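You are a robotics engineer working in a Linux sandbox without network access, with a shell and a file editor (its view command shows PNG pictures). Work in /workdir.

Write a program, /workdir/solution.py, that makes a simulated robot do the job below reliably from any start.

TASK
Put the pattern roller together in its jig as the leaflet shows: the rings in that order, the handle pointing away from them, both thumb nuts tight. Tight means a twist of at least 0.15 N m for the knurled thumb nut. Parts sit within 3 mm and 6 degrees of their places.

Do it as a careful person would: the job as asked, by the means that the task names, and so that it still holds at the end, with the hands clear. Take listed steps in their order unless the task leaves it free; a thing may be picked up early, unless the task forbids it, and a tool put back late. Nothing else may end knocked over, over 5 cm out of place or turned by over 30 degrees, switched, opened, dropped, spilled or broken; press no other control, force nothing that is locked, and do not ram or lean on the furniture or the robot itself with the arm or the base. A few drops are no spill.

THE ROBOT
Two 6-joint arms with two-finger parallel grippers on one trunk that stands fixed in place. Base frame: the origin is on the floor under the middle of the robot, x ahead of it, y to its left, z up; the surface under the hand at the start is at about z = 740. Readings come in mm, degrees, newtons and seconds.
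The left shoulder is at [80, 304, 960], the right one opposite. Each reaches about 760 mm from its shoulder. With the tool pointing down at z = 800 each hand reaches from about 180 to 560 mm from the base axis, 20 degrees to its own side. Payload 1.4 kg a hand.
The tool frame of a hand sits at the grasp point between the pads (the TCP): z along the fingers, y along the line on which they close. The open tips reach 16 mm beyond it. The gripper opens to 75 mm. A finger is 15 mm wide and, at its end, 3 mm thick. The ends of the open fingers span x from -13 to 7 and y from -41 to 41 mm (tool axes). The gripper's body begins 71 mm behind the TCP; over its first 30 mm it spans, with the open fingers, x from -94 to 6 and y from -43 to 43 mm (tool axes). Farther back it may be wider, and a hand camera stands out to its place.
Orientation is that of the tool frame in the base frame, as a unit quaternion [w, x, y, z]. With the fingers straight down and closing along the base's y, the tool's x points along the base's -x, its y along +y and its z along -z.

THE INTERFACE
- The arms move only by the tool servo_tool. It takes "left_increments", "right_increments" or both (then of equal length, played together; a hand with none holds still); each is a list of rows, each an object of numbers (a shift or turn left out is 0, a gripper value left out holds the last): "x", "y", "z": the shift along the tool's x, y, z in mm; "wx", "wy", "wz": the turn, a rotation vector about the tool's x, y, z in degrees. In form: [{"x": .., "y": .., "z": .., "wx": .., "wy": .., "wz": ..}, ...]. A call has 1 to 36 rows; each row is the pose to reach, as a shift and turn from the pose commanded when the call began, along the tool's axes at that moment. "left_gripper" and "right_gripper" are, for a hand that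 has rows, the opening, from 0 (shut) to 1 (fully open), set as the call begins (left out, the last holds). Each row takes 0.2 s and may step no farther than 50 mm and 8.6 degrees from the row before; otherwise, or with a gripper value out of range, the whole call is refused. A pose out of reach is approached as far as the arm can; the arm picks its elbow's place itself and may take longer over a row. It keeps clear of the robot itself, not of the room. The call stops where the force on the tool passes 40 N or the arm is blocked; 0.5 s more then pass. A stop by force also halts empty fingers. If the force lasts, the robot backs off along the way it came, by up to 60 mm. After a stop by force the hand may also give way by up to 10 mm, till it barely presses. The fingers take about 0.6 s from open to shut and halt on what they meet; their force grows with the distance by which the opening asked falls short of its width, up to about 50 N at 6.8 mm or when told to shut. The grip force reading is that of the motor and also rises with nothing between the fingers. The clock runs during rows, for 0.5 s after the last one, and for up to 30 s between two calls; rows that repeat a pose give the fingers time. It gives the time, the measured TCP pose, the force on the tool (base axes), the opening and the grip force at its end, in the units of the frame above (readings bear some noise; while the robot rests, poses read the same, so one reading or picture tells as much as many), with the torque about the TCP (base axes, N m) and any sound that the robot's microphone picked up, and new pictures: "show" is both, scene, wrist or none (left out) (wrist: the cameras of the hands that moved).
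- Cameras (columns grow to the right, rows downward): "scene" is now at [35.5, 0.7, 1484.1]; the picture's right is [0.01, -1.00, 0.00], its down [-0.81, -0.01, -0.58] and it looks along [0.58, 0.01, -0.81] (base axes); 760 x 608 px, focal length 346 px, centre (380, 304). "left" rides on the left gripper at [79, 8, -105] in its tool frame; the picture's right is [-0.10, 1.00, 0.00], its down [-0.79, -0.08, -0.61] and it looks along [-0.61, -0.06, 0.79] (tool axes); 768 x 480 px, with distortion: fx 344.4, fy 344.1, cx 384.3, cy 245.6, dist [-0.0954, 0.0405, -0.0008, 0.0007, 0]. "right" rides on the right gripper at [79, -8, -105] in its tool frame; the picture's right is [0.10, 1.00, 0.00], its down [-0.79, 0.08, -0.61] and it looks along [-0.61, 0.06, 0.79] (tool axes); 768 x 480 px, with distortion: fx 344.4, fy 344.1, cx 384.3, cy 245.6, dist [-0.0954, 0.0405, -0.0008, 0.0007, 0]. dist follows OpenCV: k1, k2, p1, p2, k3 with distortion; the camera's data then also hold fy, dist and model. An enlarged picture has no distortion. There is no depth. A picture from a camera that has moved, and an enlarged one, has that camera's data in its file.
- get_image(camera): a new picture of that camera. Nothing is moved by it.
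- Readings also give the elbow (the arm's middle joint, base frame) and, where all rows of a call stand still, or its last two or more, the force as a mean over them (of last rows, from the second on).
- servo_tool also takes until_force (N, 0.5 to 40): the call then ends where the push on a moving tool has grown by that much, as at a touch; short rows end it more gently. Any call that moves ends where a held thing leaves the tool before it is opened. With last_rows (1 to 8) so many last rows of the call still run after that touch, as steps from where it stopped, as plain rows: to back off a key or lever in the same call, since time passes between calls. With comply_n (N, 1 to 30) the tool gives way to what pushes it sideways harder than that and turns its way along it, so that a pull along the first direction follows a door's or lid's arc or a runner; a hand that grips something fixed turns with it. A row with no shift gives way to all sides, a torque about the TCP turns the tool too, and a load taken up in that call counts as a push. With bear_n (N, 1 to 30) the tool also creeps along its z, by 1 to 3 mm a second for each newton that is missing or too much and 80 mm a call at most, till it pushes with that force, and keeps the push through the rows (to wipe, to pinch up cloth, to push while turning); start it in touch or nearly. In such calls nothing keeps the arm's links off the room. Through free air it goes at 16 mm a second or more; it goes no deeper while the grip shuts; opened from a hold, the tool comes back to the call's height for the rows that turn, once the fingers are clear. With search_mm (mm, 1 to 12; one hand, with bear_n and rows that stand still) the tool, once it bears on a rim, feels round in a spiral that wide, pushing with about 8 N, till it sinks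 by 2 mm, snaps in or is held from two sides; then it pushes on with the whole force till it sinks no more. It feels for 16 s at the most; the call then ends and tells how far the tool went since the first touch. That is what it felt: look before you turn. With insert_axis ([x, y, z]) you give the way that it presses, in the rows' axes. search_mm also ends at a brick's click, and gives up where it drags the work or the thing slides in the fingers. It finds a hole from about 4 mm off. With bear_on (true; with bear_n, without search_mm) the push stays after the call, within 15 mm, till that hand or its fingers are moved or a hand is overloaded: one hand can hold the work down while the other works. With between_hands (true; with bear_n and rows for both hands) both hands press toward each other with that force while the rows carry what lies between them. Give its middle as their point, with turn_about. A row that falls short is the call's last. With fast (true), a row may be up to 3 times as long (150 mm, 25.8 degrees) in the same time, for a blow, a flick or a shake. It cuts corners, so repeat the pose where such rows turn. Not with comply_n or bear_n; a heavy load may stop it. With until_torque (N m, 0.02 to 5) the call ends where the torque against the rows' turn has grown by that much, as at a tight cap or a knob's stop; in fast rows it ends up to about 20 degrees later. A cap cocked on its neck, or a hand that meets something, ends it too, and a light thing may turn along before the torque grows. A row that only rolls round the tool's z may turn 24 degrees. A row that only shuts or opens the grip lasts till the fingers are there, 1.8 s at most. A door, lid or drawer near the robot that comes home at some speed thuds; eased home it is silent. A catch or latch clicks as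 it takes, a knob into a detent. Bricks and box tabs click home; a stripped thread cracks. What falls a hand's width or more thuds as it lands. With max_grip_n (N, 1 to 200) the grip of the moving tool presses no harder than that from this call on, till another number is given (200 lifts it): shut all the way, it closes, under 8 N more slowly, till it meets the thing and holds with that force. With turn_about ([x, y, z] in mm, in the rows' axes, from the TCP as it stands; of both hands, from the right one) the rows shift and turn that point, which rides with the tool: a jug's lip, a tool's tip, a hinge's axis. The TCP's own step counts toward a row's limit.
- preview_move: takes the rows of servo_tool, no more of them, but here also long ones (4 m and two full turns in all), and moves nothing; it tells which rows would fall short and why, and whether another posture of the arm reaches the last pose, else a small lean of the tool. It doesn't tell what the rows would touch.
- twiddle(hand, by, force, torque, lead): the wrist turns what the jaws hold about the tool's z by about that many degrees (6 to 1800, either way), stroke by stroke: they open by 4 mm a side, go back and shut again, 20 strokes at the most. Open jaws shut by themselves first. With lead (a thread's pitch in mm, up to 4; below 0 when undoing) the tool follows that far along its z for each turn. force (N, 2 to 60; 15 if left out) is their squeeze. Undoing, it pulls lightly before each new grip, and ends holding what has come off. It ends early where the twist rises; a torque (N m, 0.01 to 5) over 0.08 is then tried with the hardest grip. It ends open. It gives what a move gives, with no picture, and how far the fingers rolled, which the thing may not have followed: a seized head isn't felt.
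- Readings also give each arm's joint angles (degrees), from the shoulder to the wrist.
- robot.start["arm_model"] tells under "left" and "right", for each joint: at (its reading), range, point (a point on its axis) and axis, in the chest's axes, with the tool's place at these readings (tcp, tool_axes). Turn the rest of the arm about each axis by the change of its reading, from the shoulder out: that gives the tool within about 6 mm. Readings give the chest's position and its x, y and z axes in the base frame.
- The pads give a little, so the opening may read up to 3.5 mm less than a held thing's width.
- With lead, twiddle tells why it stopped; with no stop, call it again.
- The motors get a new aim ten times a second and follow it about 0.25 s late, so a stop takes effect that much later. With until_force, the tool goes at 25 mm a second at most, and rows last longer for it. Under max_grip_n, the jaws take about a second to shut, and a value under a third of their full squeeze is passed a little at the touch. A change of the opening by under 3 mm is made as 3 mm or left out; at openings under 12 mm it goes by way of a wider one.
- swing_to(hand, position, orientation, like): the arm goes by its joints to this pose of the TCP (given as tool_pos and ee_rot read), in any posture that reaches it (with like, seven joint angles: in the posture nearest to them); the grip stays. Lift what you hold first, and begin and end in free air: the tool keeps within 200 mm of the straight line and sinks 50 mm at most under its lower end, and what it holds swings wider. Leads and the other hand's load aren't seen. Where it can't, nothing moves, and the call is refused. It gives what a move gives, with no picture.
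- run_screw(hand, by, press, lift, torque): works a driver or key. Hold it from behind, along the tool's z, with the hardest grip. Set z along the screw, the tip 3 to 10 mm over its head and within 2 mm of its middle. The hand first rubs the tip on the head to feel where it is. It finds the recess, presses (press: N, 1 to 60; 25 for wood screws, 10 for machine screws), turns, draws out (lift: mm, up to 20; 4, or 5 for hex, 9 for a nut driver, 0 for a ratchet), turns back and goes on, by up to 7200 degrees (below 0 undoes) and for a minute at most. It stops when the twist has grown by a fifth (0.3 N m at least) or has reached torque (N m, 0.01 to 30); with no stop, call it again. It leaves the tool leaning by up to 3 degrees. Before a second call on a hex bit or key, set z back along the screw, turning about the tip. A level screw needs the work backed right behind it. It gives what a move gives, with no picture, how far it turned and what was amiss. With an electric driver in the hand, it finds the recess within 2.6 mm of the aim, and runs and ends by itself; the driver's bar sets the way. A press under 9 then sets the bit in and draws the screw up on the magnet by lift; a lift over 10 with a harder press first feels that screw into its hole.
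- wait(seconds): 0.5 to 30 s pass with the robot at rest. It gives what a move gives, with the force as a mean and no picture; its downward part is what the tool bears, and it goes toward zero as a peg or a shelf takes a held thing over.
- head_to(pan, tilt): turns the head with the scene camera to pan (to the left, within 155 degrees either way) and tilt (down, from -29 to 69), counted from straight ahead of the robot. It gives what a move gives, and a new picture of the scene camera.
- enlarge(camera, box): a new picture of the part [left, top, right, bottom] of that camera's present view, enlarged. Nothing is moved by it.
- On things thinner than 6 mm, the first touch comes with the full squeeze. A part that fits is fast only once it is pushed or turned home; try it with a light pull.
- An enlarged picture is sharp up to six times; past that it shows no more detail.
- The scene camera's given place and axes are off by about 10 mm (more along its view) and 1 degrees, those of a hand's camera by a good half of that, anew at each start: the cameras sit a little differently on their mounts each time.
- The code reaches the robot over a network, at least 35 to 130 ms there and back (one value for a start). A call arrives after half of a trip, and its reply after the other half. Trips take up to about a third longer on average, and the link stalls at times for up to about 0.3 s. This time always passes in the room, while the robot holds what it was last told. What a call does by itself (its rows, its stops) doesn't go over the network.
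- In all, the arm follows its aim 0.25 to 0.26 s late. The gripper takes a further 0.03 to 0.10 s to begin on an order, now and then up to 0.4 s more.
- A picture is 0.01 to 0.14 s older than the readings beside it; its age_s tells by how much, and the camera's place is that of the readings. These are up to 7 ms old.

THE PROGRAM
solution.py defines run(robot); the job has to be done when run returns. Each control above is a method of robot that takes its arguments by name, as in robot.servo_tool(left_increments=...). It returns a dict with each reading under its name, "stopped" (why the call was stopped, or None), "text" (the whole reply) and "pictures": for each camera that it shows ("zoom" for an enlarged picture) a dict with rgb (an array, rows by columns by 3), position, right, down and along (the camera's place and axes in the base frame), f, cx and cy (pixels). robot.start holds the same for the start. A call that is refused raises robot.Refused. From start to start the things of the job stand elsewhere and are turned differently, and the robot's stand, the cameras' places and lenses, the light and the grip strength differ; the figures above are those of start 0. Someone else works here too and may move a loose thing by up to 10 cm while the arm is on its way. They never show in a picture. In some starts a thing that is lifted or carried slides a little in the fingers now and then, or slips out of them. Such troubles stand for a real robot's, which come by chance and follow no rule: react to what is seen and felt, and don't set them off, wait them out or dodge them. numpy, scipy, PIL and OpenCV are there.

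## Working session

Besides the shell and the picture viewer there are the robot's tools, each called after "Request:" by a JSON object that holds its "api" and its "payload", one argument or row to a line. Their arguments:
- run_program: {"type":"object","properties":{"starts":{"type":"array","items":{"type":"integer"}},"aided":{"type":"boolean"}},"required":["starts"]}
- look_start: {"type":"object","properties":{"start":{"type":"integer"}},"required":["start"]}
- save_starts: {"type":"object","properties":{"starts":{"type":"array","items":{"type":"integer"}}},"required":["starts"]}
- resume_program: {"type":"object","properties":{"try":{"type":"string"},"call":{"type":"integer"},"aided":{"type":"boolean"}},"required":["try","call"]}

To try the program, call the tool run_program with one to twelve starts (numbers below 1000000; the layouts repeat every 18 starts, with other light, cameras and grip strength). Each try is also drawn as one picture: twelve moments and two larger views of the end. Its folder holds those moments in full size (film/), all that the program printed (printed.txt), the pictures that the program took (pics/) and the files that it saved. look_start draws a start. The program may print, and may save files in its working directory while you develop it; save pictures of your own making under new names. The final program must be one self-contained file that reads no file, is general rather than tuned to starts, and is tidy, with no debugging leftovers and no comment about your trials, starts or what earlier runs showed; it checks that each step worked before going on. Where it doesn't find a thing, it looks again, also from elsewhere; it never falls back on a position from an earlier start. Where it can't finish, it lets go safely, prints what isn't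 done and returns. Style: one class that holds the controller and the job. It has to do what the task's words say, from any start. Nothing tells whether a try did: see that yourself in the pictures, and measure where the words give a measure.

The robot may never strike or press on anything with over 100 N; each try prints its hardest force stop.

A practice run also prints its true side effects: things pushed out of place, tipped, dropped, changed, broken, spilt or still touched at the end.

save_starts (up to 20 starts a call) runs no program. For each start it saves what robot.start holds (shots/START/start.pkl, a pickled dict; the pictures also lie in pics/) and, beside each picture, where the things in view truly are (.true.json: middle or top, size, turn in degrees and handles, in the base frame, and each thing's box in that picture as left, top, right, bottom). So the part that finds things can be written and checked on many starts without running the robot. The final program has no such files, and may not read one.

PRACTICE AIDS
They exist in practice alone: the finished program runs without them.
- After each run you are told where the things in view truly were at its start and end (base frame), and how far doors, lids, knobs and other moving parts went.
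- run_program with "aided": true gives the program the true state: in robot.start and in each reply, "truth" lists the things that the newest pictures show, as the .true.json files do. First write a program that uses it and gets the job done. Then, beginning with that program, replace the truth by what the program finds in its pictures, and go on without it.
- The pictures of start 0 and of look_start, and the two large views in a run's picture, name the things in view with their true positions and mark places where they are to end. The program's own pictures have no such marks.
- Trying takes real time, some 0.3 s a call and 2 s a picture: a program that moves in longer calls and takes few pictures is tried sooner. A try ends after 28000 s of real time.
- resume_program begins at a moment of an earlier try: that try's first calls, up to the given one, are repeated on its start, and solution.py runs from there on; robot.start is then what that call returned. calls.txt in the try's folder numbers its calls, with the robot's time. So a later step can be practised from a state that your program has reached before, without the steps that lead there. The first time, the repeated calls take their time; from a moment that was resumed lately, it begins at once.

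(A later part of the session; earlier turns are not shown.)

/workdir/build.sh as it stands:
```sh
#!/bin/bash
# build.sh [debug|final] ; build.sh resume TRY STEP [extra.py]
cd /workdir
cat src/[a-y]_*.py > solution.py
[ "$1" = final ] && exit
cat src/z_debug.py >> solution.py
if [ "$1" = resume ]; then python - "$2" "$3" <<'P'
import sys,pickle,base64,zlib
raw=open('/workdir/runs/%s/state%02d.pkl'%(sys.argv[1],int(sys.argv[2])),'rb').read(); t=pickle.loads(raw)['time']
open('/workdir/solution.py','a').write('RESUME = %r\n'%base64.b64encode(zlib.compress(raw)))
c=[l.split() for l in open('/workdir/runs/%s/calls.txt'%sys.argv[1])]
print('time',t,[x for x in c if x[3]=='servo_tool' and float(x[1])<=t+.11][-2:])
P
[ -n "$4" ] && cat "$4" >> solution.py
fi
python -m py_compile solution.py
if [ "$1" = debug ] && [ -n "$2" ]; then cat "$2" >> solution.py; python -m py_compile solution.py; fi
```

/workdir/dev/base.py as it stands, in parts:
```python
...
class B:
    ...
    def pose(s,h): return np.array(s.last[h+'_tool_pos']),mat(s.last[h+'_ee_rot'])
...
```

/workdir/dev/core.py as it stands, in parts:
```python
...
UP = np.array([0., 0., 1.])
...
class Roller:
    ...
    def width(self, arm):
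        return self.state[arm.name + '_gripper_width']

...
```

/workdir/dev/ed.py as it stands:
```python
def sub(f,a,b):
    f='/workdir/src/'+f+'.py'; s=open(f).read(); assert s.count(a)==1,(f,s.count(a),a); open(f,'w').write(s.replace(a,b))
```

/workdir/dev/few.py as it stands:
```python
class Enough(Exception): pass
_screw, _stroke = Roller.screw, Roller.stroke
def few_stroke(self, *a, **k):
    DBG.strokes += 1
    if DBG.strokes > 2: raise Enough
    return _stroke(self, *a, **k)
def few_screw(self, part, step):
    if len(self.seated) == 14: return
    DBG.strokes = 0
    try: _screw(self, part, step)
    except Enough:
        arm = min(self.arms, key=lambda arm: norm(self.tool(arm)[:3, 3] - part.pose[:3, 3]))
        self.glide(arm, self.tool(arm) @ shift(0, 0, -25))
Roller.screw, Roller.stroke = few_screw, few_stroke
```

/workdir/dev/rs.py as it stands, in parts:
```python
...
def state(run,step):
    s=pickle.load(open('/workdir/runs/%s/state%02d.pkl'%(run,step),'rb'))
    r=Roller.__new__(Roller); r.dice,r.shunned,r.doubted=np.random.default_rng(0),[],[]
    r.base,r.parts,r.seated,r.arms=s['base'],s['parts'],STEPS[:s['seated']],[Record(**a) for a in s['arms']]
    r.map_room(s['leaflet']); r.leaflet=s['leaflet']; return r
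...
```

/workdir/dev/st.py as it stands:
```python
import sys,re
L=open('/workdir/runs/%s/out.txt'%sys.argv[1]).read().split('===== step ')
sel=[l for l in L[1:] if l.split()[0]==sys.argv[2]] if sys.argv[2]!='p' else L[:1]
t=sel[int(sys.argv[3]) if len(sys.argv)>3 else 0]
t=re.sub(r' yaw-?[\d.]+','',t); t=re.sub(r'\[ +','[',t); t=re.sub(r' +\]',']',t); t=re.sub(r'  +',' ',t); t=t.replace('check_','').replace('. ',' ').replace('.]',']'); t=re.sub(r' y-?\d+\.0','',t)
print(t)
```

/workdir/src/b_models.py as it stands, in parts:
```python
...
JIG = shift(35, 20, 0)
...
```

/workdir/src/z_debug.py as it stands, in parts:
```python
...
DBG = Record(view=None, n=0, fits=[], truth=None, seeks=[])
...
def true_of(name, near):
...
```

```bash
cd /workdir && cut -c1-230 runs/034_start14/out.txt | grep -v "travel\|bearings\|detect\|survey\|find_on\|check_\|inspect" | sed 's/TRUE \[ *-*0\. *-*0\. 71\.\] t0 y-90.0/ok/g; s/  */ /g'
```

```text
===== step 12 nut time 638.8 real 798 
 plan nut left q0.99 open 39 [-79.7 -16.9 18.7] h-119 l20 r0 
 release at [ 34.6 47.7 153.3] h-80 l20 r0 [ 35. 45. 141.8] ax[ 0. -0.] yaw40.2
 670.5 plan_strokes: q2.03 left lean 10 [ 50. -110.] 
 677.3 sight_nut: height 6.00 [85 85 84]
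 690.9 stroke: (15, 8.0) (np.float64(160.0), False) | at [ 0.4 25. 143.3] h-110 l10 r-0 T [ 2. -3. 6.] F [-6. 4. -0.] w 23.1 None TRUE [ 0. 0. 71.] t0 y-91.0 | TRUE [ 0. 0. 71.] t0 y-91.0 
 701.5 stroke: (15, 8.0) (np.float64(160.0), False) | at [ 1. 25.9 144.4] h-110 l10 r-0 T [ 5. -4. 8.] F [ 2. -1. 1.] w 22.1 None TRUE [ 0. 0. 71.] t0 y-91.0 | TRUE [ 0. 0. 71.] t0 y-91.0 
 701.5 sight_nut: height 4.99 [83 83 83]
 713.2 stroke: (15, 8.0) (np.float64(160.0), False) | at [ 0.3 25.5 143.7] h-110 l10 r0 T [-4. -3. 7.] F [-3. 2. -1.] w 23.4 None TRUE [ 0. 0. 71.] t0 y-91.0 | TRUE [ 0. 0. 71.] t0 y-91.0 
 725.4 stroke: (15, 8.0) (np.float64(160.0), False) | at [ 0.4 24.5 143.2] h-110 l10 r-0 T [-1. -1. 1.] F [-3. 2. -0.] w 21.8 None TRUE [ 0. 0. 71.] t0 y-91.0 | TRUE [ 0. 0. 71.] t0 y-91.0 
 725.4 sight_nut: height 4.06 [85 85 45]
 738.0 stroke: (15, 8.0) (np.float64(160.0), False) | at [ 0.4 25.4 142.9] h-110 l10 r-0 T [ 1. -3. 5.] F [ 2. -2. 2.] w 23.4 None TRUE [ 0. 0. 71.] t0 y-91.0 | TRUE [ 0. 0. 71.] t0 y-91.0 
 749.3 stroke: (15, 8.0) (np.float64(160.0), False) | at [ 0.2 25.6 142.3] h-110 l10 r0 T [-5. 0. -4.] F [-6. 4. 0.] w 21.8 None TRUE [ 0. 0. 71.] t0 y-91.0 | TRUE [ 0. 0. 71.] t0 y-91.0 
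 749.3 sight_nut: height 2.99 [87 87 51]
 762.4 stroke: (15, 8.0) (np.float64(160.0), False) | at [ 0.9 24.8 141.5] h-110 l10 r-0 T [ 4. -5. 5.] F [-4. 2. 0.] w 23.1 None TRUE [ 0. 0. 71.] t0 y-91.0 | TRUE [ 0. 0. 71.] t0 y-91.0 
 773.0 stroke: (15, 8.0) (np.float64(160.0), False) | at [ 0.8 25.7 141.9] h-110 l10 r-0 T [-3. -5. 4.] F [-4. 2. 1.] w 21.8 None ok | ok 
 773.0 sight_nut: height 2.18 [85 85 84]
 785.8 stroke: (15, 8.0) (np.float64(160.0), False) | at [ 0.3 24.9 140.2] h-109 l10 r0 T [9. 4. 8.] F [ 5. -3. 2.] w 23.4 None TRUE [ 0. 0. 71.] t0 y-91.0 | TRUE [ 0. 0. 71.] t0 y-91.0 
 796.7 stroke: (15, 8.0) (np.float64(160.0), False) | at [ 0.3 25.3 140.7] h-109 l10 r0 T [ 4. -1. 5.] F [ 1. -1. 2.] w 21.8 None TRUE [ 0. 0. 71.] t0 y-91.0 | TRUE [ 0. 0. 71.] t0 y-91.0 
 796.7 sight_nut: height 1.35 [85 85 85]
 809.5 stroke: (15, 8.0) (np.float64(160.0), False) | at [ 0.4 25.8 139.8] h-110 l10 r-0 T [-1. -9. -1.] F [-3. 1. 0.] w 23.4 None TRUE [ 0. 0. 71.] t0 y-91.0 | TRUE [ 0. 0. 71.] t0 y-91.0 
 826.7 stroke: (40, 4.0) (np.float64(160.0), False) | at [ 0.3 25. 139.6] h-110 l10 r0 T [ 3. -10. 7.] F [ 3. -3. -0.] w 21.4 None TRUE [ 0. 0. 71.] t0 y-91.0 | TRUE [ 0. 0. 71.] t0 y-91.0 
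 826.7 sight_nut: height 0.47 [84 84 84]
 843.7 stroke: (40, 4.0) (np.float64(160.0), False) | at [ 0.7 24.9 138.8] h-110 l10 r-0 T [ 7. -7. 2.] F [-3. 0. -0.] w 22.8 None TRUE [ 1. 1. 71.] t1 y-91.0 | TRUE [ 0. 0. 71.] t0 y-91.0 
 861.2 stroke: (40, 4.0) (np.float64(125.0), True) | at [ 0.1 24.2 138.7] h-74 l10 r0 T [ 7. -2. -7.] F [ 1. -1. 0.] w 21.4 stopped in row 12 (left hand): the torque grew by the amount asked; the commanded pose is now the measu
 861.2 sight_nut: height 0.24 [87 86 86]
 869.8 stroke: (40, 4.0) (np.float64(35.0), True) | at [ 3. 25.9 139.2] h15 l11 r0 T [ 0. 1. -4.] F [ 2. -0. 2.] w 21.4 stopped in row 11 (left hand): the torque grew by the amount asked; the commanded pose is now the measure
 869.8 sight_nut: height 0.23 [85 85 85]
 876.7 stroke: (40, 4.0) (np.float64(2.5), True) | at [ 0.7 25.6 139.6] h49 l10 r0 T [ 3. 1. -5.] F [ 6. -2. 2.] w 22.4 stopped in row 3 (left hand): the torque grew by the amount asked; the commanded pose is now the measured 
 876.7 sight_nut: height 0.25 [86 85 85]
===== step 13 nut time 878.9 real 1975 TRUE [ 0. 0. 71.] t0 y-91.0
 plan nut left q0.99 open 39 [-94.1 -69.9 18.7] h-110 l20 r0 
 release at [ 34.7 -2.6 154.8] h-80 l20 r0 [ 35.1 -5.3 143.4] ax[-0.1 0.1] yaw30.3
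 910.2 plan_strokes: q1.84 left lean 10 [ 40. -110.] 
 917.2 sight_nut: height 6.24 [85 85 85]
 931.6 stroke: (15, 8.0) (np.float64(150.0), False) | at [ 0.9 -24.8 143.3] h-110 l10 r0 T [-1. -7. 4.] F [-3. 2. 0.] w 22.1 None TRUE [ 0. 0. 71.] t0 y-91.0 | TRUE [ 0. 0. 71.] t0 y-91.0 
 942.0 stroke: (15, 8.0) (np.float64(150.0), False) | at [ 1. -24.3 145.4] h-110 l10 r0 T [ 2. -5. 5.] F [-4. 2. 0.] w 23.1 None TRUE [ 0. 0. 71.] t0 y-91.0 | TRUE [ 0. 0. 71.] t0 y-91.0 
 952.3 stroke: (15, 8.0) (np.float64(150.0), False) | at [ 1. -23.8 144.5] h-110 l10 r0 T [-3. 4. 5.] F [ 6. -4. 2.] w 23.4 None TRUE [ 0. 0. 71.] t0 y-91.0 | TRUE [ 0. 0. 71.] t0 y-91.0 
 952.3 sight_nut: height 5.06 [86 86 44]
 965.0 stroke: (15, 8.0) (np.float64(150.0), False) | at [ 0.7 -25.6 143.9] h-110 l10 r-0 T [-4. -4. 6.] F [-3. 2. -1.] w 21.8 None TRUE [ 0. 0. 71.] t0 y-91.0 | TRUE [ 0. 0. 71.] t0 y-91.0 
 975.4 stroke: (15, 8.0) (np.float64(150.0), False) | at [ 0.8 -24.6 143.9] h-109 l10 r0 T [ 6. -2. 6.] F [ 2. -1. 3.] w 22.8 None TRUE [ 0. 0. 71.] t0 y-91.0 | TRUE [ 0. 0. 71.] t0 y-91.0 
 985.7 stroke: (15, 8.0) (np.float64(150.0), False) | at [ 0.6 -25. 143. ] h-109 l10 r0 T [ 3. -4. 6.] F [ 3. -2. 1.] w 23.4 None TRUE [ 0. 0. 71.] t0 y-91.0 | TRUE [ 0. 0. 71.] t0 y-91.0 
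 985.7 sight_nut: height 3.83 [86 86 45]
 997.9 stroke: (15, 8.0) (np.float64(150.0), False) | at [ 0.2 -25.1 141.8] h-110 l10 r-0 T [-5. -5. 0.] F [-1. 1. -0.] w 22.1 None TRUE [ 0. 1. 71.] t0 y-91.0 | TRUE [ 0. 0. 71.] t0 y-91.0 
1009.2 stroke: (15, 8.0) (np.float64(150.0), False) | at [ 0.5 -24.1 142.1] h-110 l10 r0 T [ 8. -6. 6.] F [-0. 0. 0.] w 21.8 None TRUE [ 0. 0. 71.] t0 y-91.0 | TRUE [ 0. 0. 71.] t0 y-91.0 
1020.5 stroke: (15, 8.0) (np.float64(150.0), False) | at [ 0.6 -24.8 142.1] h-109 l10 r0 T [10. 0. 5.] F [-0. -0. 0.] w 23.1 None TRUE [ 0. 0. 71.] t0 y-91.0 | TRUE [ 0. 0. 71.] t0 y-91.0 
1020.5 sight_nut: height 2.66 [86 86 87]
1032.8 stroke: (15, 8.0) (np.float64(150.0), False) | at [ 0.3 -24.9 140.5] h-110 l10 r0 T [ 0. -4. 5.] F [ 2. -2. 4.] w 23.1 None TRUE [ 0. 0. 71.] t0 y-91.0 | TRUE [ 0. 0. 71.] t0 y-91.0 
1043.0 stroke: (15, 8.0) (np.float64(150.0), False) | at [ 0.5 -24.4 141.4] h-110 l10 r0 T [-9. 1. 5.] F [ 3. -3. 3.] w 21.8 None TRUE [ 0. 0. 71.] t0 y-91.0 | TRUE [ 0. 0. 71.] t0 y-91.0 
1053.3 stroke: (15, 8.0) (np.float64(150.0), False) | at [ 0.8 -23.3 140.8] h-110 l10 r0 T [ 5. -6. 2.] F [-3. 2. 1.] w 21.8 None TRUE [ 0. 0. 71.] t0 y-91.0 | TRUE [ 0. 0. 71.] t0 y-91.0 
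1053.3 sight_nut: height 1.41 [48 88 45]
1065.6 stroke: (15, 8.0) (np.float64(150.0), False) | at [ 0.7 -24.7 140.1] h-110 l10 r-0 T [ 0. -6. 6.] F [ 1. -1. 3.] w 23.1 None TRUE [ 0. 0. 71.] t0 y-91.0 | TRUE [ 0. 1. 71.] t0 y-91.0 
1080.2 stroke: (40, 4.0) (np.float64(150.0), False) | at [ 1.8 -24.8 139.8] h-110 l10 r-0 T [-6. -9. 4.] F [-2. 2. -3.] w 22.8 None TRUE [ 1. 0. 72.] t0 y-91.0 | ok 
1096.4 stroke: (40, 4.0) (np.float64(127.5), True) | at [ 1.7 -24.4 139.8] h-88 l10 r-0 T [ 4. -7. 0.] F [ 0. -1. 0.] w 21.4 stopped in row 15 (left hand): the torque grew by the amount asked; the commanded pose is now the meas
1096.4 sight_nut: height 0.23 [87 87 46]
1102.6 stroke: (40, 4.0) (np.float64(0.0), True) | at [ -0.1 -24.6 139.2] h39 l10 r0 T [-3. -3. 1.] F [-0. -0. 0.] w 22.1 stopped in row 3 (left hand): the torque grew by the amount asked; the commanded pose is now the measured 
1102.6 sight_nut: height 0.30 [88 88 49]
1104.9 plan_strokes: q2.10 left lean 10 [ 60. -110.] 
1108.6 sight_nut: height 0.41 [83 84 84]
1117.4 stroke: (40, 4.0) (np.float64(2.5), True) | at [ -0.1 25. 138.8] h58 l10 r-0 T [ 0. -1. -16.] F [-2. 1. -0.] w 21.4 stopped in row 3 (left hand): the torque grew by the amount asked; the commanded pose is now the measu
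1117.4 sight_nut: height 0.28 [83 84 84]
real 3238
```

```bash
cd /workdir/dev && python - <<'E'
from ed import sub
sub('b_models','''FEELERS = [(0, 0), (0, 0), (0, 0), (-.5, 0), (.5, 0), (0, 0), (-1, 0), (1, 0), (0, .5), (0, -.5), (-1.5, 0), (1.5, 0)]''',
'''FEELERS = [(0, 0), (0, 0), (-.8, 0), (.8, 0), (0, 0), (-1.5, 0), (0, .6), (0, -.6), (1.5, 0), (-.8, 0), (-2.2, 0), (2.2, 0)]''')
sub('j_work','(aside[0] - cant)','(aside[0] - 1.4 * cant)')
sub('y_main','for attempt in range(3):','for attempt in range(5):')
sub('z_debug',"(a, r, DBG.stroke, true_of('frame', JIG[:3, 3] + 70 * UP))","(a, (float(r[0]), r[1]), DBG.stroke, true_of('nut', part.pose[:3, 3]))")
sub('z_debug',"self.width(arm), self.state['stopped'], true_of","self.width(arm), str(self.state['stopped'])[:50], true_of")
E
cd .. && ./build.sh debug dev/few.py
```

```text
(no output)
```

Request:
{"api": "run_program", "payload": {
  "starts": [45,37,43,41,42,46,47,48,49,51],
  "aided": true
}}

```text
start 45: the program ran to its end; ended at 1112 s after 877 calls; force stops 0; side effects: none; picture: runs/035_start45/film.png
truly, at the start (base frame, mm): white bush middle [559.0, 215.0, 756.0], turned 131.0 degrees; teal pattern ring middle [507.0, 436.0, 760.0], turned -73.0 degrees; yellow pattern ring middle [511.0, 149.0, 760.0], turned -90.0 degrees; pink pattern ring middle [577.0, 277.0, 760.0], turned 85.0 degrees; pink pattern ring middle [619.0, 207.0, 760.0], turned -128.0 degrees; teal pattern ring middle [420.0, 431.0, 760.0], turned 139.0 degrees; yellow pattern ring middle [439.0, 283.0, 760.0], turned 53.0 degrees; white bush middle [622.0, 77.0, 756.0], turned 31.0 degrees; black sleeve middle [438.0, -138.0, 774.0], turned -144.0 degrees; black sleeve middle [429.0, -90.0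, 774.0], turned -49.0 degrees; wooden handle middle [358.0, -119.0, 752.0], turned -92.0 degrees; side plate middle [500.0, -130.0, 761.0], turned -87.0 degrees; knurled thumb nut middle [562.0, -67.0, 759.0], turned 77.0 degrees; knurled thumb nut middle [663.0, -61.0, 759.0], turned -117.0 degrees; roller frame middle [570.0, 90.0, 823.0], turned -90.0 degrees; roller project board middle [535.0, 70.0, 753.0], turned -90.0 degrees
truly, at the end (base frame, mm): white bush middle [570.0, 115.0, 764.0], turned 122.0 degrees; teal pattern ring middle [570.0, 115.0, 776.0], turned -134.0 degrees; yellow pattern ring middle [571.0, 115.0, 856.0], turned -90.0 degrees; pink pattern ring middle [570.0, 115.0, 824.0], turned 65.0 degrees; pink pattern ring middle [570.0, 115.0, 808.0], turned -177.0 degrees; teal pattern ring middle [570.0, 115.0, 840.0], turned 119.0 degrees; yellow pattern ring middle [570.0, 115.0, 792.0], turned 1.0 degrees; white bush middle [570.0, 114.0, 868.0], turned -6.0 degrees; black sleeve middle [570.0, 65.0, 851.0], turned -122.0 degrees; black sleeve middle [571.0, 64.0, 782.0], turned -35.0 degrees; wooden handle middle [571.0, 14.0, 815.0], turned -90.0 degrees; side plate middle [529.0, -22.0, 756.0], turned -112.0 degrees; knurled thumb nut middle [563.0, -67.0, 759.0], turned 76.0 degrees; knurled thumb nut middle [663.0, -61.0, 759.0], turned -117.0 degrees
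Making room: it is not where it was
Step 6, handle: it is not where it was
Step 6, handle: it is not to be seen on its rod
Step 12, plate: it is not where it was
Step 12, plate: it is not where it was
Step 12, plate: it is not where it was
Step 12, plate: it is not where it was
Step 12, plate: it is not where it was
Not done: plate, nut, nut.

start 37: the program ran to its end; ended at 883 s after 756 calls; force stops 0; side effects: none; picture: runs/035_start37/film.png
truly, at the start (base frame, mm): white bush middle [469.0, 100.0, 756.0], turned 20.0 degrees; teal pattern ring middle [327.0, 278.0, 756.0], turned -107.0 degrees; yellow pattern ring middle [354.0, 24.0, 760.0], turned -11.0 degrees; pink pattern ring middle [460.0, 241.0, 760.0], turned -61.0 degrees; pink pattern ring middle [612.0, 118.0, 760.0], turned -93.0 degrees; teal pattern ring middle [568.0, 367.0, 760.0], turned 51.0 degrees; yellow pattern ring middle [316.0, 187.0, 754.0], turned 7.0 degrees; white bush middle [390.0, -115.0, 756.0], turned 57.0 degrees; black sleeve middle [326.0, -147.0, 762.0], turned 111.0 degrees; black sleeve middle [447.0, -270.0, 774.0], turned 129.0 degrees; wooden handle middle [565.0, -306.0, 764.0], turned -147.0 degrees; side plate middle [450.0, -180.0, 761.0], turned -87.0 degrees; knurled thumb nut middle [667.0, -219.0, 747.0], turned 10.0 degrees; knurled thumb nut middle [447.0, 35.0, 759.0], turned 80.0 degrees; roller project board middle [485.0, 20.0, 753.0], turned -90.0 degrees; roller frame middle [520.0, 40.0, 823.0], turned -90.0 degrees
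truly, at the end (base frame, mm): white bush middle [520.0, 65.0, 764.0], turned 50.0 degrees; teal pattern ring middle [521.0, 65.0, 840.0], turned -120.0 degrees; yellow pattern ring middle [520.0, 65.0, 792.0], turned -82.0 degrees; pink pattern ring middle [520.0, 64.0, 808.0], turned -122.0 degrees; pink pattern ring middle [520.0, 64.0, 824.0], turned -123.0 degrees; teal pattern ring middle [520.0, 64.0, 776.0], turned -29.0 degrees; yellow pattern ring middle [521.0, 64.0, 856.0], turned -20.0 degrees; white bush middle [520.0, 65.0, 868.0], turned -2.0 degrees; black sleeve middle [520.0, 14.0, 782.0], turned -134.0 degrees; black sleeve middle [520.0, 15.0, 851.0], turned 162.0 degrees; wooden handle middle [520.0, -36.0, 815.0], turned -90.0 degrees; side plate middle [520.0, 40.0, 877.0], turned -90.0 degrees; knurled thumb nut middle [520.0, 15.0, 893.0], turned -115.0 degrees; knurled thumb nut middle [520.0, 65.0, 893.0], turned -149.0 degrees
The roller is put together and both nuts are tight.

start 43: the program ran to its end; ended at 1002 s after 886 calls; force stops 0; side effects: none; picture: runs/035_start43/film.png
truly, at the start (base frame, mm): white bush middle [336.0, 51.0, 756.0], turned -164.0 degrees; teal pattern ring middle [477.0, 314.0, 760.0], turned -19.0 degrees; yellow pattern ring middle [604.0, 58.0, 760.0], turned 163.0 degrees; pink pattern ring middle [546.0, 125.0, 760.0], turned 77.0 degrees; pink pattern ring middle [450.0, 110.0, 760.0], turned -90.0 degrees; yellow pattern ring middle [376.0, 153.0, 760.0], turned -82.0 degrees; white bush middle [535.0, -108.0, 756.0], turned 166.0 degrees; black sleeve middle [402.0, -290.0, 774.0], turned -66.0 degrees; black sleeve middle [597.0, -328.0, 774.0], turned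 94.0 degrees; wooden handle middle [572.0, -204.0, 764.0], turned 5.0 degrees; side plate middle [450.0, -230.0, 761.0], turned -87.0 degrees; knurled thumb nut middle [369.0, -33.0, 759.0], turned -77.0 degrees; knurled thumb nut middle [584.0, -126.0, 759.0], turned -39.0 degrees; roller frame middle [520.0, -10.0, 823.0], turned -90.0 degrees; roller project board middle [485.0, -30.0, 753.0], turned -90.0 degrees
truly, at the end (base frame, mm): white bush middle [520.0, 15.0, 764.0], turned -125.0 degrees; teal pattern ring middle [521.0, 15.0, 840.0], turned -79.0 degrees; yellow pattern ring middle [520.0, 15.0, 856.0], turned 142.0 degrees; pink pattern ring middle [521.0, 16.0, 824.0], turned 7.0 degrees; pink pattern ring middle [520.0, 15.0, 808.0], turned -161.0 degrees; teal pattern ring middle [520.0, 15.0, 776.0], turned 145.0 degrees; yellow pattern ring middle [520.0, 16.0, 792.0], turned -153.0 degrees; white bush middle [521.0, 15.0, 868.0], turned 19.0 degrees; black sleeve middle [519.0, -35.0, 851.0], turned 12.0 degrees; black sleeve middle [519.0, -34.0, 782.0], turned 98.0 degrees; wooden handle middle [519.0, -86.0, 815.0], turned -91.0 degrees; side plate middle [520.0, -10.0, 877.0], turned -91.0 degrees; knurled thumb nut middle [520.0, 15.0, 893.0], turned 128.0 degrees; knurled thumb nut middle [520.0, -35.0, 893.0], turned 112.0 degrees
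Step 6, handle: it can't be seated as it is held
Step 6, handle: it is not where it was
The roller is put together and both nuts are tight.

start 41: the program ran to its end; ended at 802 s after 688 calls; force stops 0; side effects: none; picture: runs/035_start41/film.png
truly, at the start (base frame, mm): white bush middle [307.0, 98.0, 756.0], turned -147.0 degrees; teal pattern ring middle [520.0, 287.0, 760.0], turned -128.0 degrees; yellow pattern ring middle [463.0, 127.0, 760.0], turned 38.0 degrees; pink pattern ring middle [477.0, 198.0, 760.0], turned 76.0 degrees; pink pattern ring middle [241.0, 139.0, 760.0], turned -16.0 degrees; teal pattern ring middle [282.0, 356.0, 760.0], turned -131.0 degrees; yellow pattern ring middle [277.0, 226.0, 760.0], turned -40.0 degrees; white bush middle [362.0, 28.0, 756.0], turned 169.0 degrees; black sleeve middle [264.0, -154.0, 774.0], turned -9.0 degrees; black sleeve middle [450.0, -327.0, 774.0], turned 103.0 degrees; wooden handle middle [410.0, -181.0, 764.0], turned -93.0 degrees; side plate middle [350.0, -180.0, 761.0], turned -87.0 degrees; knurled thumb nut middle [476.0, -11.0, 759.0], turned -126.0 degrees; knurled thumb nut middle [481.0, -69.0, 759.0], turned -68.0 degrees; roller frame middle [420.0, 40.0, 823.0], turned -90.0 degrees; roller project board middle [385.0, 20.0, 753.0], turned -90.0 degrees
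truly, at the end (base frame, mm): white bush middle [420.0, 65.0, 764.0], turned 101.0 degrees; teal pattern ring middle [421.0, 65.0, 776.0], turned 140.0 degrees; yellow pattern ring middle [421.0, 65.0, 856.0], turned -54.0 degrees; pink pattern ring middle [420.0, 65.0, 808.0], turned -14.0 degrees; pink pattern ring middle [420.0, 66.0, 824.0], turned -16.0 degrees; teal pattern ring middle [420.0, 65.0, 840.0], turned -174.0 degrees; yellow pattern ring middle [421.0, 66.0, 792.0], turned 158.0 degrees; white bush middle [420.0, 65.0, 868.0], turned 148.0 degrees; black sleeve middle [420.0, 15.0, 782.0], turned 40.0 degrees; black sleeve middle [420.0, 15.0, 851.0], turned 131.0 degrees; wooden handle middle [419.0, -36.0, 815.0], turned -91.0 degrees; side plate middle [420.0, 41.0, 877.0], turned -91.0 degrees; knurled thumb nut middle [420.0, 15.0, 893.0], turned -16.0 degrees; knurled thumb nut middle [420.0, 65.0, 893.0], turned 2.0 degrees; teal t-shirt middle [579.0, -496.0, 772.0], its own corners (two of the hem, then the upper outer ends) [[492.0, -503.0, 742.0], [564.0, -491.0, 741.0], [624.0, -594.0, 741.0], [520.0, -420.0, 741.0]], the middle of its top edge [666.0, -519.0, 742.0], 21% lying open; spotted cloth middle [582.0, 521.0, 755.0], its own corners [[718.0, 591.0, 741.0], [503.0, 601.0, 741.0], [455.0, 443.0, 741.0], [698.0, 454.0, 742.0]], 38% lying open
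The roller is put together and both nuts are tight.

start 42: the program ran to its end; ended at 791 s after 686 calls; force stops 0; side effects: none; picture: runs/035_start42/film.png
truly, at the start (base frame, mm): white bush middle [299.0, 207.0, 756.0], turned -161.0 degrees; teal pattern ring middle [346.0, 445.0, 760.0], turned 115.0 degrees; yellow pattern ring middle [392.0, 244.0, 760.0], turned 66.0 degrees; pink pattern ring middle [304.0, 350.0, 760.0], turned 66.0 degrees; pink pattern ring middle [567.0, 198.0, 760.0], turned -142.0 degrees; teal pattern ring middle [537.0, 481.0, 760.0], turned 25.0 degrees; yellow pattern ring middle [435.0, 322.0, 760.0], turned -167.0 degrees; white bush middle [378.0, 168.0, 756.0], turned 59.0 degrees; black sleeve middle [541.0, -216.0, 774.0], turned -51.0 degrees; black sleeve middle [462.0, -213.0, 774.0], turned -121.0 degrees; wooden handle middle [460.0, -81.0, 764.0], turned -93.0 degrees; side plate middle [400.0, -80.0, 761.0], turned -87.0 degrees; knurled thumb nut middle [371.0, 79.0, 759.0], turned 158.0 degrees; knurled thumb nut middle [572.0, -79.0, 759.0], turned -96.0 degrees; roller frame middle [470.0, 140.0, 823.0], turned -90.0 degrees; roller project board middle [435.0, 120.0, 753.0], turned -90.0 degrees
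truly, at the end (base frame, mm): white bush middle [471.0, 165.0, 868.0], turned 111.0 degrees; teal pattern ring middle [470.0, 165.0, 776.0], turned 34.0 degrees; yellow pattern ring middle [471.0, 165.0, 856.0], turned 37.0 degrees; pink pattern ring middle [470.0, 165.0, 808.0], turned -55.0 degrees; pink pattern ring middle [471.0, 165.0, 824.0], turned -134.0 degrees; teal pattern ring middle [470.0, 165.0, 840.0], turned -66.0 degrees; yellow pattern ring middle [470.0, 165.0, 792.0], turned 112.0 degrees; white bush middle [470.0, 165.0, 764.0], turned -30.0 degrees; black sleeve middle [470.0, 115.0, 782.0], turned -74.0 degrees; black sleeve middle [470.0, 115.0, 851.0], turned -83.0 degrees; wooden handle middle [469.0, 64.0, 815.0], turned -91.0 degrees; side plate middle [470.0, 140.0, 877.0], turned -91.0 degrees; knurled thumb nut middle [470.0, 165.0, 893.0], turned 179.0 degrees; knurled thumb nut middle [470.0, 115.0, 893.0], turned 68.0 degrees; roller frame middle [470.0, 140.0, 823.0], turned -91.0 degrees; roller project board middle [435.0, 120.0, 753.0], turned -90.0 degrees
Step 4, yellow ring: it is not where it was
The roller is put together and both nuts are tight.

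start 46: the program ran to its end; ended at 863 s after 768 calls; force stops 0; side effects: none; picture: runs/035_start46/film.png
truly, at the start (base frame, mm): white bush middle [287.0, -65.0, 756.0], turned -72.0 degrees; teal pattern ring middle [293.0, 318.0, 760.0], turned 14.0 degrees; yellow pattern ring middle [527.0, 142.0, 760.0], turned 45.0 degrees; pink pattern ring middle [510.0, 289.0, 760.0], turned 116.0 degrees; pink pattern ring middle [292.0, 113.0, 760.0], turned 31.0 degrees; yellow pattern ring middle [365.0, 295.0, 760.0], turned 149.0 degrees; white bush middle [389.0, 130.0, 756.0], turned 130.0 degrees; black sleeve middle [516.0, -93.0, 774.0], turned 14.0 degrees; black sleeve middle [454.0, -111.0, 774.0], turned -17.0 degrees; wooden handle middle [525.0, -268.0, 764.0], turned -44.0 degrees; side plate middle [400.0, -130.0, 761.0], turned -87.0 degrees; knurled thumb nut middle [529.0, -6.0, 759.0], turned 78.0 degrees; knurled thumb nut middle [379.0, 83.0, 759.0], turned 61.0 degrees; roller frame middle [470.0, 90.0, 823.0], turned -90.0 degrees; roller project board middle [435.0, 70.0, 753.0], turned -90.0 degrees; teal t-shirt middle [629.0, -446.0, 772.0], its own corners (two of the hem, then the upper outer ends) [[541.0, -453.0, 742.0], [614.0, -441.0, 741.0], [674.0, -544.0, 741.0], [570.0, -370.0, 741.0]], the middle of its top edge [716.0, -469.0, 742.0], 21% lying open
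truly, at the end (base frame, mm): white bush middle [470.0, 116.0, 764.0], turned -20.0 degrees; teal pattern ring middle [471.0, 115.0, 840.0], turned -76.0 degrees; yellow pattern ring middle [471.0, 116.0, 856.0], turned 39.0 degrees; pink pattern ring middle [470.0, 115.0, 808.0], turned 45.0 degrees; pink pattern ring middle [471.0, 115.0, 824.0], turned -60.0 degrees; teal pattern ring middle [470.0, 116.0, 776.0], turned 130.0 degrees; yellow pattern ring middle [470.0, 115.0, 792.0], turned 68.0 degrees; white bush middle [470.0, 115.0, 868.0], turned 179.0 degrees; black sleeve middle [470.0, 65.0, 851.0], turned 31.0 degrees; black sleeve middle [469.0, 66.0, 782.0], turned 64.0 degrees; wooden handle middle [469.0, 14.0, 815.0], turned -91.0 degrees; side plate middle [470.0, 90.0, 877.0], turned -91.0 degrees; knurled thumb nut middle [470.0, 65.0, 893.0], turned -128.0 degrees; knurled thumb nut middle [470.0, 115.0, 893.0], turned -57.0 degrees
The roller is put together and both nuts are tight.

start 47: the program ran to its end; ended at 774 s after 706 calls; force stops 0; side effects: none; picture: runs/035_start47/film.png
truly, at the start (base frame, mm): white bush middle [588.0, 149.0, 756.0], turned -172.0 degrees; teal pattern ring middle [340.0, 310.0, 760.0], turned 121.0 degrees; yellow pattern ring middle [350.0, 81.0, 760.0], turned -49.0 degrees; pink pattern ring middle [553.0, 239.0, 760.0], turned -19.0 degrees; pink pattern ring middle [345.0, 166.0, 760.0], turned -106.0 degrees; teal pattern ring middle [622.0, 260.0, 760.0], turned 41.0 degrees; yellow pattern ring middle [423.0, 231.0, 760.0], turned -135.0 degrees; white bush middle [419.0, 75.0, 756.0], turned -90.0 degrees; black sleeve middle [604.0, -284.0, 774.0], turned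 138.0 degrees; black sleeve middle [319.0, -159.0, 762.0], turned 155.0 degrees; wooden handle middle [510.0, -181.0, 764.0], turned -93.0 degrees; side plate middle [450.0, -180.0, 761.0], turned -87.0 degrees; knurled thumb nut middle [531.0, -43.0, 759.0], turned 34.0 degrees; knurled thumb nut middle [477.0, 1.0, 759.0], turned -86.0 degrees
truly, at the end (base frame, mm): white bush middle [520.0, 65.0, 868.0], turned 129.0 degrees; teal pattern ring middle [520.0, 65.0, 840.0], turned 57.0 degrees; yellow pattern ring middle [520.0, 65.0, 856.0], turned -119.0 degrees; pink pattern ring middle [521.0, 65.0, 808.0], turned -79.0 degrees; pink pattern ring middle [521.0, 65.0, 824.0], turned -169.0 degrees; teal pattern ring middle [520.0, 65.0, 776.0], turned -40.0 degrees; yellow pattern ring middle [520.0, 65.0, 792.0], turned 145.0 degrees; white bush middle [520.0, 65.0, 764.0], turned -163.0 degrees; black sleeve middle [520.0, 15.0, 851.0], turned -176.0 degrees; black sleeve middle [519.0, 15.0, 782.0], turned -92.0 degrees; wooden handle middle [520.0, -36.0, 815.0], turned -91.0 degrees; side plate middle [520.0, 40.0, 877.0], turned -91.0 degrees; knurled thumb nut middle [520.0, 65.0, 893.0], turned -165.0 degrees; knurled thumb nut middle [520.0, 15.0, 893.0], turned 97.0 degrees
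The roller is put together and both nuts are tight.

start 48: the program ran to its end; ended at 921 s after 821 calls; force stops 0; side effects: none; picture: runs/035_start48/film.png
truly, at the start (base frame, mm): white bush middle [607.0, 92.0, 756.0], turned -57.0 degrees; teal pattern ring middle [380.0, 391.0, 760.0], turned 22.0 degrees; yellow pattern ring middle [337.0, 29.0, 760.0], turned 9.0 degrees; pink pattern ring middle [503.0, 181.0, 760.0], turned 119.0 degrees; pink pattern ring middle [455.0, 111.0, 760.0], turned -13.0 degrees; teal pattern ring middle [465.0, 316.0, 760.0], turned 104.0 degrees; yellow pattern ring middle [378.0, 188.0, 760.0], turned -166.0 degrees; white bush middle [613.0, -81.0, 756.0], turned -8.0 degrees; black sleeve middle [554.0, -265.0, 774.0], turned -116.0 degrees; black sleeve middle [603.0, -255.0, 774.0], turned -172.0 degrees; wooden handle middle [530.0, -319.0, 764.0], turned -173.0 degrees; side plate middle [450.0, -180.0, 761.0], turned -87.0 degrees; knurled thumb nut middle [472.0, -63.0, 759.0], turned -49.0 degrees; knurled thumb nut middle [563.0, -22.0, 759.0], turned 143.0 degrees; roller frame middle [520.0, 40.0, 823.0], turned -90.0 degrees; roller project board middle [485.0, 20.0, 753.0], turned -90.0 degrees
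truly, at the end (base frame, mm): white bush middle [520.0, 65.0, 764.0], turned -136.0 degrees; teal pattern ring middle [520.0, 66.0, 840.0], turned -29.0 degrees; yellow pattern ring middle [520.0, 65.0, 856.0], turned -81.0 degrees; pink pattern ring middle [520.0, 65.0, 824.0], turned 59.0 degrees; pink pattern ring middle [520.0, 66.0, 808.0], turned -83.0 degrees; teal pattern ring middle [520.0, 66.0, 776.0], turned 25.0 degrees; yellow pattern ring middle [520.0, 66.0, 792.0], turned 124.0 degrees; white bush middle [520.0, 65.0, 868.0], turned 45.0 degrees; black sleeve middle [520.0, 15.0, 851.0], turned -140.0 degrees; black sleeve middle [519.0, 15.0, 782.0], turned 155.0 degrees; wooden handle middle [520.0, -36.0, 815.0], turned -90.0 degrees; side plate middle [520.0, 40.0, 877.0], turned -91.0 degrees; knurled thumb nut middle [520.0, 15.0, 893.0], turned 153.0 degrees; knurled thumb nut middle [520.0, 65.0, 893.0], turned -121.0 degrees
Step 1, bush: it is not where it was
Step 10, bush: it doesn't sit in the fingers as it should
The roller is put together and both nuts are tight.

start 49: the program ran to its end; ended at 771 s after 702 calls; force stops 0; side effects: none; picture: runs/035_start49/film.png
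truly, at the start (base frame, mm): white bush middle [402.0, 162.0, 756.0], turned 17.0 degrees; teal pattern ring middle [459.0, 438.0, 760.0], turned -20.0 degrees; yellow pattern ring middle [537.0, 174.0, 760.0], turned 79.0 degrees; pink pattern ring middle [447.0, 245.0, 760.0], turned -4.0 degrees; pink pattern ring middle [551.0, 251.0, 760.0], turned -167.0 degrees; teal pattern ring middle [543.0, 377.0, 760.0], turned -30.0 degrees; yellow pattern ring middle [307.0, 244.0, 760.0], turned -130.0 degrees; white bush middle [393.0, 114.0, 756.0], turned -114.0 degrees; black sleeve middle [465.0, -255.0, 774.0], turned -57.0 degrees; black sleeve middle [557.0, -279.0, 774.0], turned 140.0 degrees; wooden handle middle [469.0, -154.0, 764.0], turned -78.0 degrees; side plate middle [400.0, -130.0, 761.0], turned -87.0 degrees; knurled thumb nut middle [374.0, -24.0, 759.0], turned 137.0 degrees; knurled thumb nut middle [506.0, -31.0, 759.0], turned 85.0 degrees; roller frame middle [470.0, 90.0, 823.0], turned -90.0 degrees; roller project board middle [435.0, 70.0, 753.0], turned -90.0 degrees
truly, at the end (base frame, mm): white bush middle [470.0, 116.0, 764.0], turned -93.0 degrees; teal pattern ring middle [470.0, 115.0, 776.0], turned -150.0 degrees; yellow pattern ring middle [470.0, 116.0, 792.0], turned -19.0 degrees; pink pattern ring middle [470.0, 115.0, 824.0], turned -74.0 degrees; pink pattern ring middle [470.0, 115.0, 808.0], turned -167.0 degrees; teal pattern ring middle [470.0, 115.0, 840.0], turned -101.0 degrees; yellow pattern ring middle [470.0, 115.0, 856.0], turned 139.0 degrees; white bush middle [470.0, 115.0, 868.0], turned 166.0 degrees; black sleeve middle [469.0, 65.0, 782.0], turned -63.0 degrees; black sleeve middle [470.0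, 65.0, 851.0], turned 157.0 degrees; wooden handle middle [469.0, 14.0, 815.0], turned -91.0 degrees; side plate middle [470.0, 90.0, 877.0], turned -91.0 degrees; knurled thumb nut middle [470.0, 115.0, 893.0], turned -144.0 degrees; knurled thumb nut middle [470.0, 65.0, 893.0], turned -81.0 degrees
The roller is put together and both nuts are tight.

start 51: the program ran to its end; ended at 887 s after 807 calls; force stops 0; side effects: none; picture: runs/035_start51/film.png
truly, at the start (base frame, mm): white bush middle [611.0, 175.0, 756.0], turned 103.0 degrees; teal pattern ring middle [416.0, 399.0, 760.0], turned 145.0 degrees; yellow pattern ring middle [496.0, 216.0, 760.0], turned 180.0 degrees; pink pattern ring middle [579.0, 278.0, 760.0], turned 47.0 degrees; pink pattern ring middle [399.0, 206.0, 760.0], turned -116.0 degrees; teal pattern ring middle [597.0, 424.0, 760.0], turned -53.0 degrees; yellow pattern ring middle [329.0, 254.0, 757.0], turned 89.0 degrees; white bush middle [445.0, -45.0, 756.0], turned -167.0 degrees; black sleeve middle [475.0, -232.0, 774.0], turned -5.0 degrees; black sleeve middle [341.0, -100.0, 774.0], turned 105.0 degrees; wooden handle middle [510.0, -131.0, 764.0], turned -93.0 degrees; side plate middle [450.0, -130.0, 761.0], turned -87.0 degrees; knurled thumb nut middle [572.0, 28.0, 759.0], turned -116.0 degrees; knurled thumb nut middle [514.0, -10.0, 759.0], turned 71.0 degrees; roller project board middle [485.0, 70.0, 753.0], turned -90.0 degrees; roller frame middle [520.0, 90.0, 823.0], turned -90.0 degrees
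truly, at the end (base frame, mm): white bush middle [521.0, 115.0, 868.0], turned 83.0 degrees; teal pattern ring middle [521.0, 115.0, 840.0], turned 94.0 degrees; yellow pattern ring middle [521.0, 115.0, 792.0], turned 119.0 degrees; pink pattern ring middle [520.0, 116.0, 808.0], turned -23.0 degrees; pink pattern ring middle [521.0, 116.0, 824.0], turned -76.0 degrees; teal pattern ring middle [520.0, 115.0, 776.0], turned 166.0 degrees; yellow pattern ring middle [520.0, 116.0, 856.0], turned 29.0 degrees; white bush middle [520.0, 115.0, 764.0], turned 123.0 degrees; black sleeve middle [520.0, 65.0, 851.0], turned 18.0 degrees; black sleeve middle [519.0, 66.0, 782.0], turned -146.0 degrees; wooden handle middle [519.0, 14.0, 815.0], turned -91.0 degrees; side plate middle [520.0, 90.0, 877.0], turned -90.0 degrees; knurled thumb nut middle [520.0, 65.0, 893.0], turned 83.0 degrees; knurled thumb nut middle [520.0, 115.0, 893.0], turned -38.0 degrees
Step 12, plate: the fingers missed it
The roller is put together and both nuts are tight.
```

```bash
cd /workdir; ls; wc -l src/*; cat build.sh; cat dev/few.py; cd dev; python st.py 035_start45 11 | head -120
```

```text
__pycache__
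build.sh
dev
pics
runs
shots
solution.py
src
src_v4
src_v5
src_v6
start0
   128 src/a_head.py
   128 src/b_models.py
   174 src/c_vision.py
    72 src/d_scene.py
   162 src/e_parts.py
   183 src/f_arm.py
   230 src/g_plan.py
   137 src/h_move.py
   153 src/i_look.py
   167 src/j_work.py
    72 src/k_nuts.py
    95 src/y_main.py
   123 src/z_debug.py
  1824 total
#!/bin/bash
# build.sh [debug|final] ; build.sh resume TRY STEP [extra.py]
cd /workdir
cat src/[a-y]_*.py > solution.py
[ "$1" = final ] && exit
cat src/z_debug.py >> solution.py
if [ "$1" = resume ]; then python - "$2" "$3" <<'P'
import sys,pickle,base64,zlib
raw=open('/workdir/runs/%s/state%02d.pkl'%(sys.argv[1],int(sys.argv[2])),'rb').read(); t=pickle.loads(raw)['time']
open('/workdir/solution.py','a').write('RESUME = %r\n'%base64.b64encode(zlib.compress(raw)))
c=[l.split() for l in open('/workdir/runs/%s/calls.txt'%sys.argv[1])]
print('time',t,[x for x in c if x[3]=='servo_tool' and float(x[1])<=t+.11][-2:])
P
[ -n "$4" ] && cat "$4" >> solution.py
fi
python -m py_compile solution.py
if [ "$1" = debug ] && [ -n "$2" ]; then cat "$2" >> solution.py; python -m py_compile solution.py; fi
class Enough(Exception): pass
_screw, _stroke = Roller.screw, Roller.stroke
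def few_stroke(self, *a, **k):
    DBG.strokes += 1
    if DBG.strokes > 2: raise Enough
    return _stroke(self, *a, **k)
def few_screw(self, part, step):
    if len(self.seated) == 14: return
    DBG.strokes = 0
    try: _screw(self, part, step)
    except Enough:
        arm = min(self.arms, key=lambda arm: norm(self.tool(arm)[:3, 3] - part.pose[:3, 3]))
        self.glide(arm, self.tool(arm) @ shift(0, 0, -25))
Roller.screw, Roller.stroke = few_screw, few_stroke
11 plate time 885.7 real 1748 TRUE [0 0 71] t0
 plan plate right q1.00 open 0 [-45.5 -180.6 28.5] h-30 l27 r45 drag to [-0.2 -192.1 9] ax[-0 0]
 travel left to [-291.2 360.6 267.6] h-2 l5 r0 pace [4 36 36]
 travel right to [-91 -188.7 58.3] h-30 l27 r45 pace [4 36 36]
 907.1 take_bearings: right True off [0 -2.1 1.1 -0.2 0.2 0.4] bias [-0.7 -0.5 0.3] q3 147 v [0 0 0] [79 79 78]
 907.1 inspect: plate [-34.7 -199.9 9] ax[-0 0] moved [0.2 0.1 -0 0 0 0.3] #210 TRUE [-35 -200 9] t0 [98]
 910.2 inspect: plate [-34.6 -199.4 9] ax[-0 0] moved [0.1 0.5 0 0 -0 0.2] #211 TRUE [-35 -200 9] t0 [99]
 918.8 !! inspect: it is not where it was [31.5]
 #212
 918.8 !! fetch: it is not where it was [77.7 98.2 98.8 31.5]
 918.8 !! install: it is not where it was [77.7 98.2 98.8 31.5]
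 travel right to [-287.1 -493 268.6] h8 l-1 r1 pace [4 36 36]
 924.9 find_on_rod: None score 0.10 at seat 0.01 median 0.02 #213 TRUE [-71 -211 9] t0 
 924.9 survey: #214 plate [-36 -191 9]; nut [27 -137 7]; nut [128 -131 7] [94 42 61]
```

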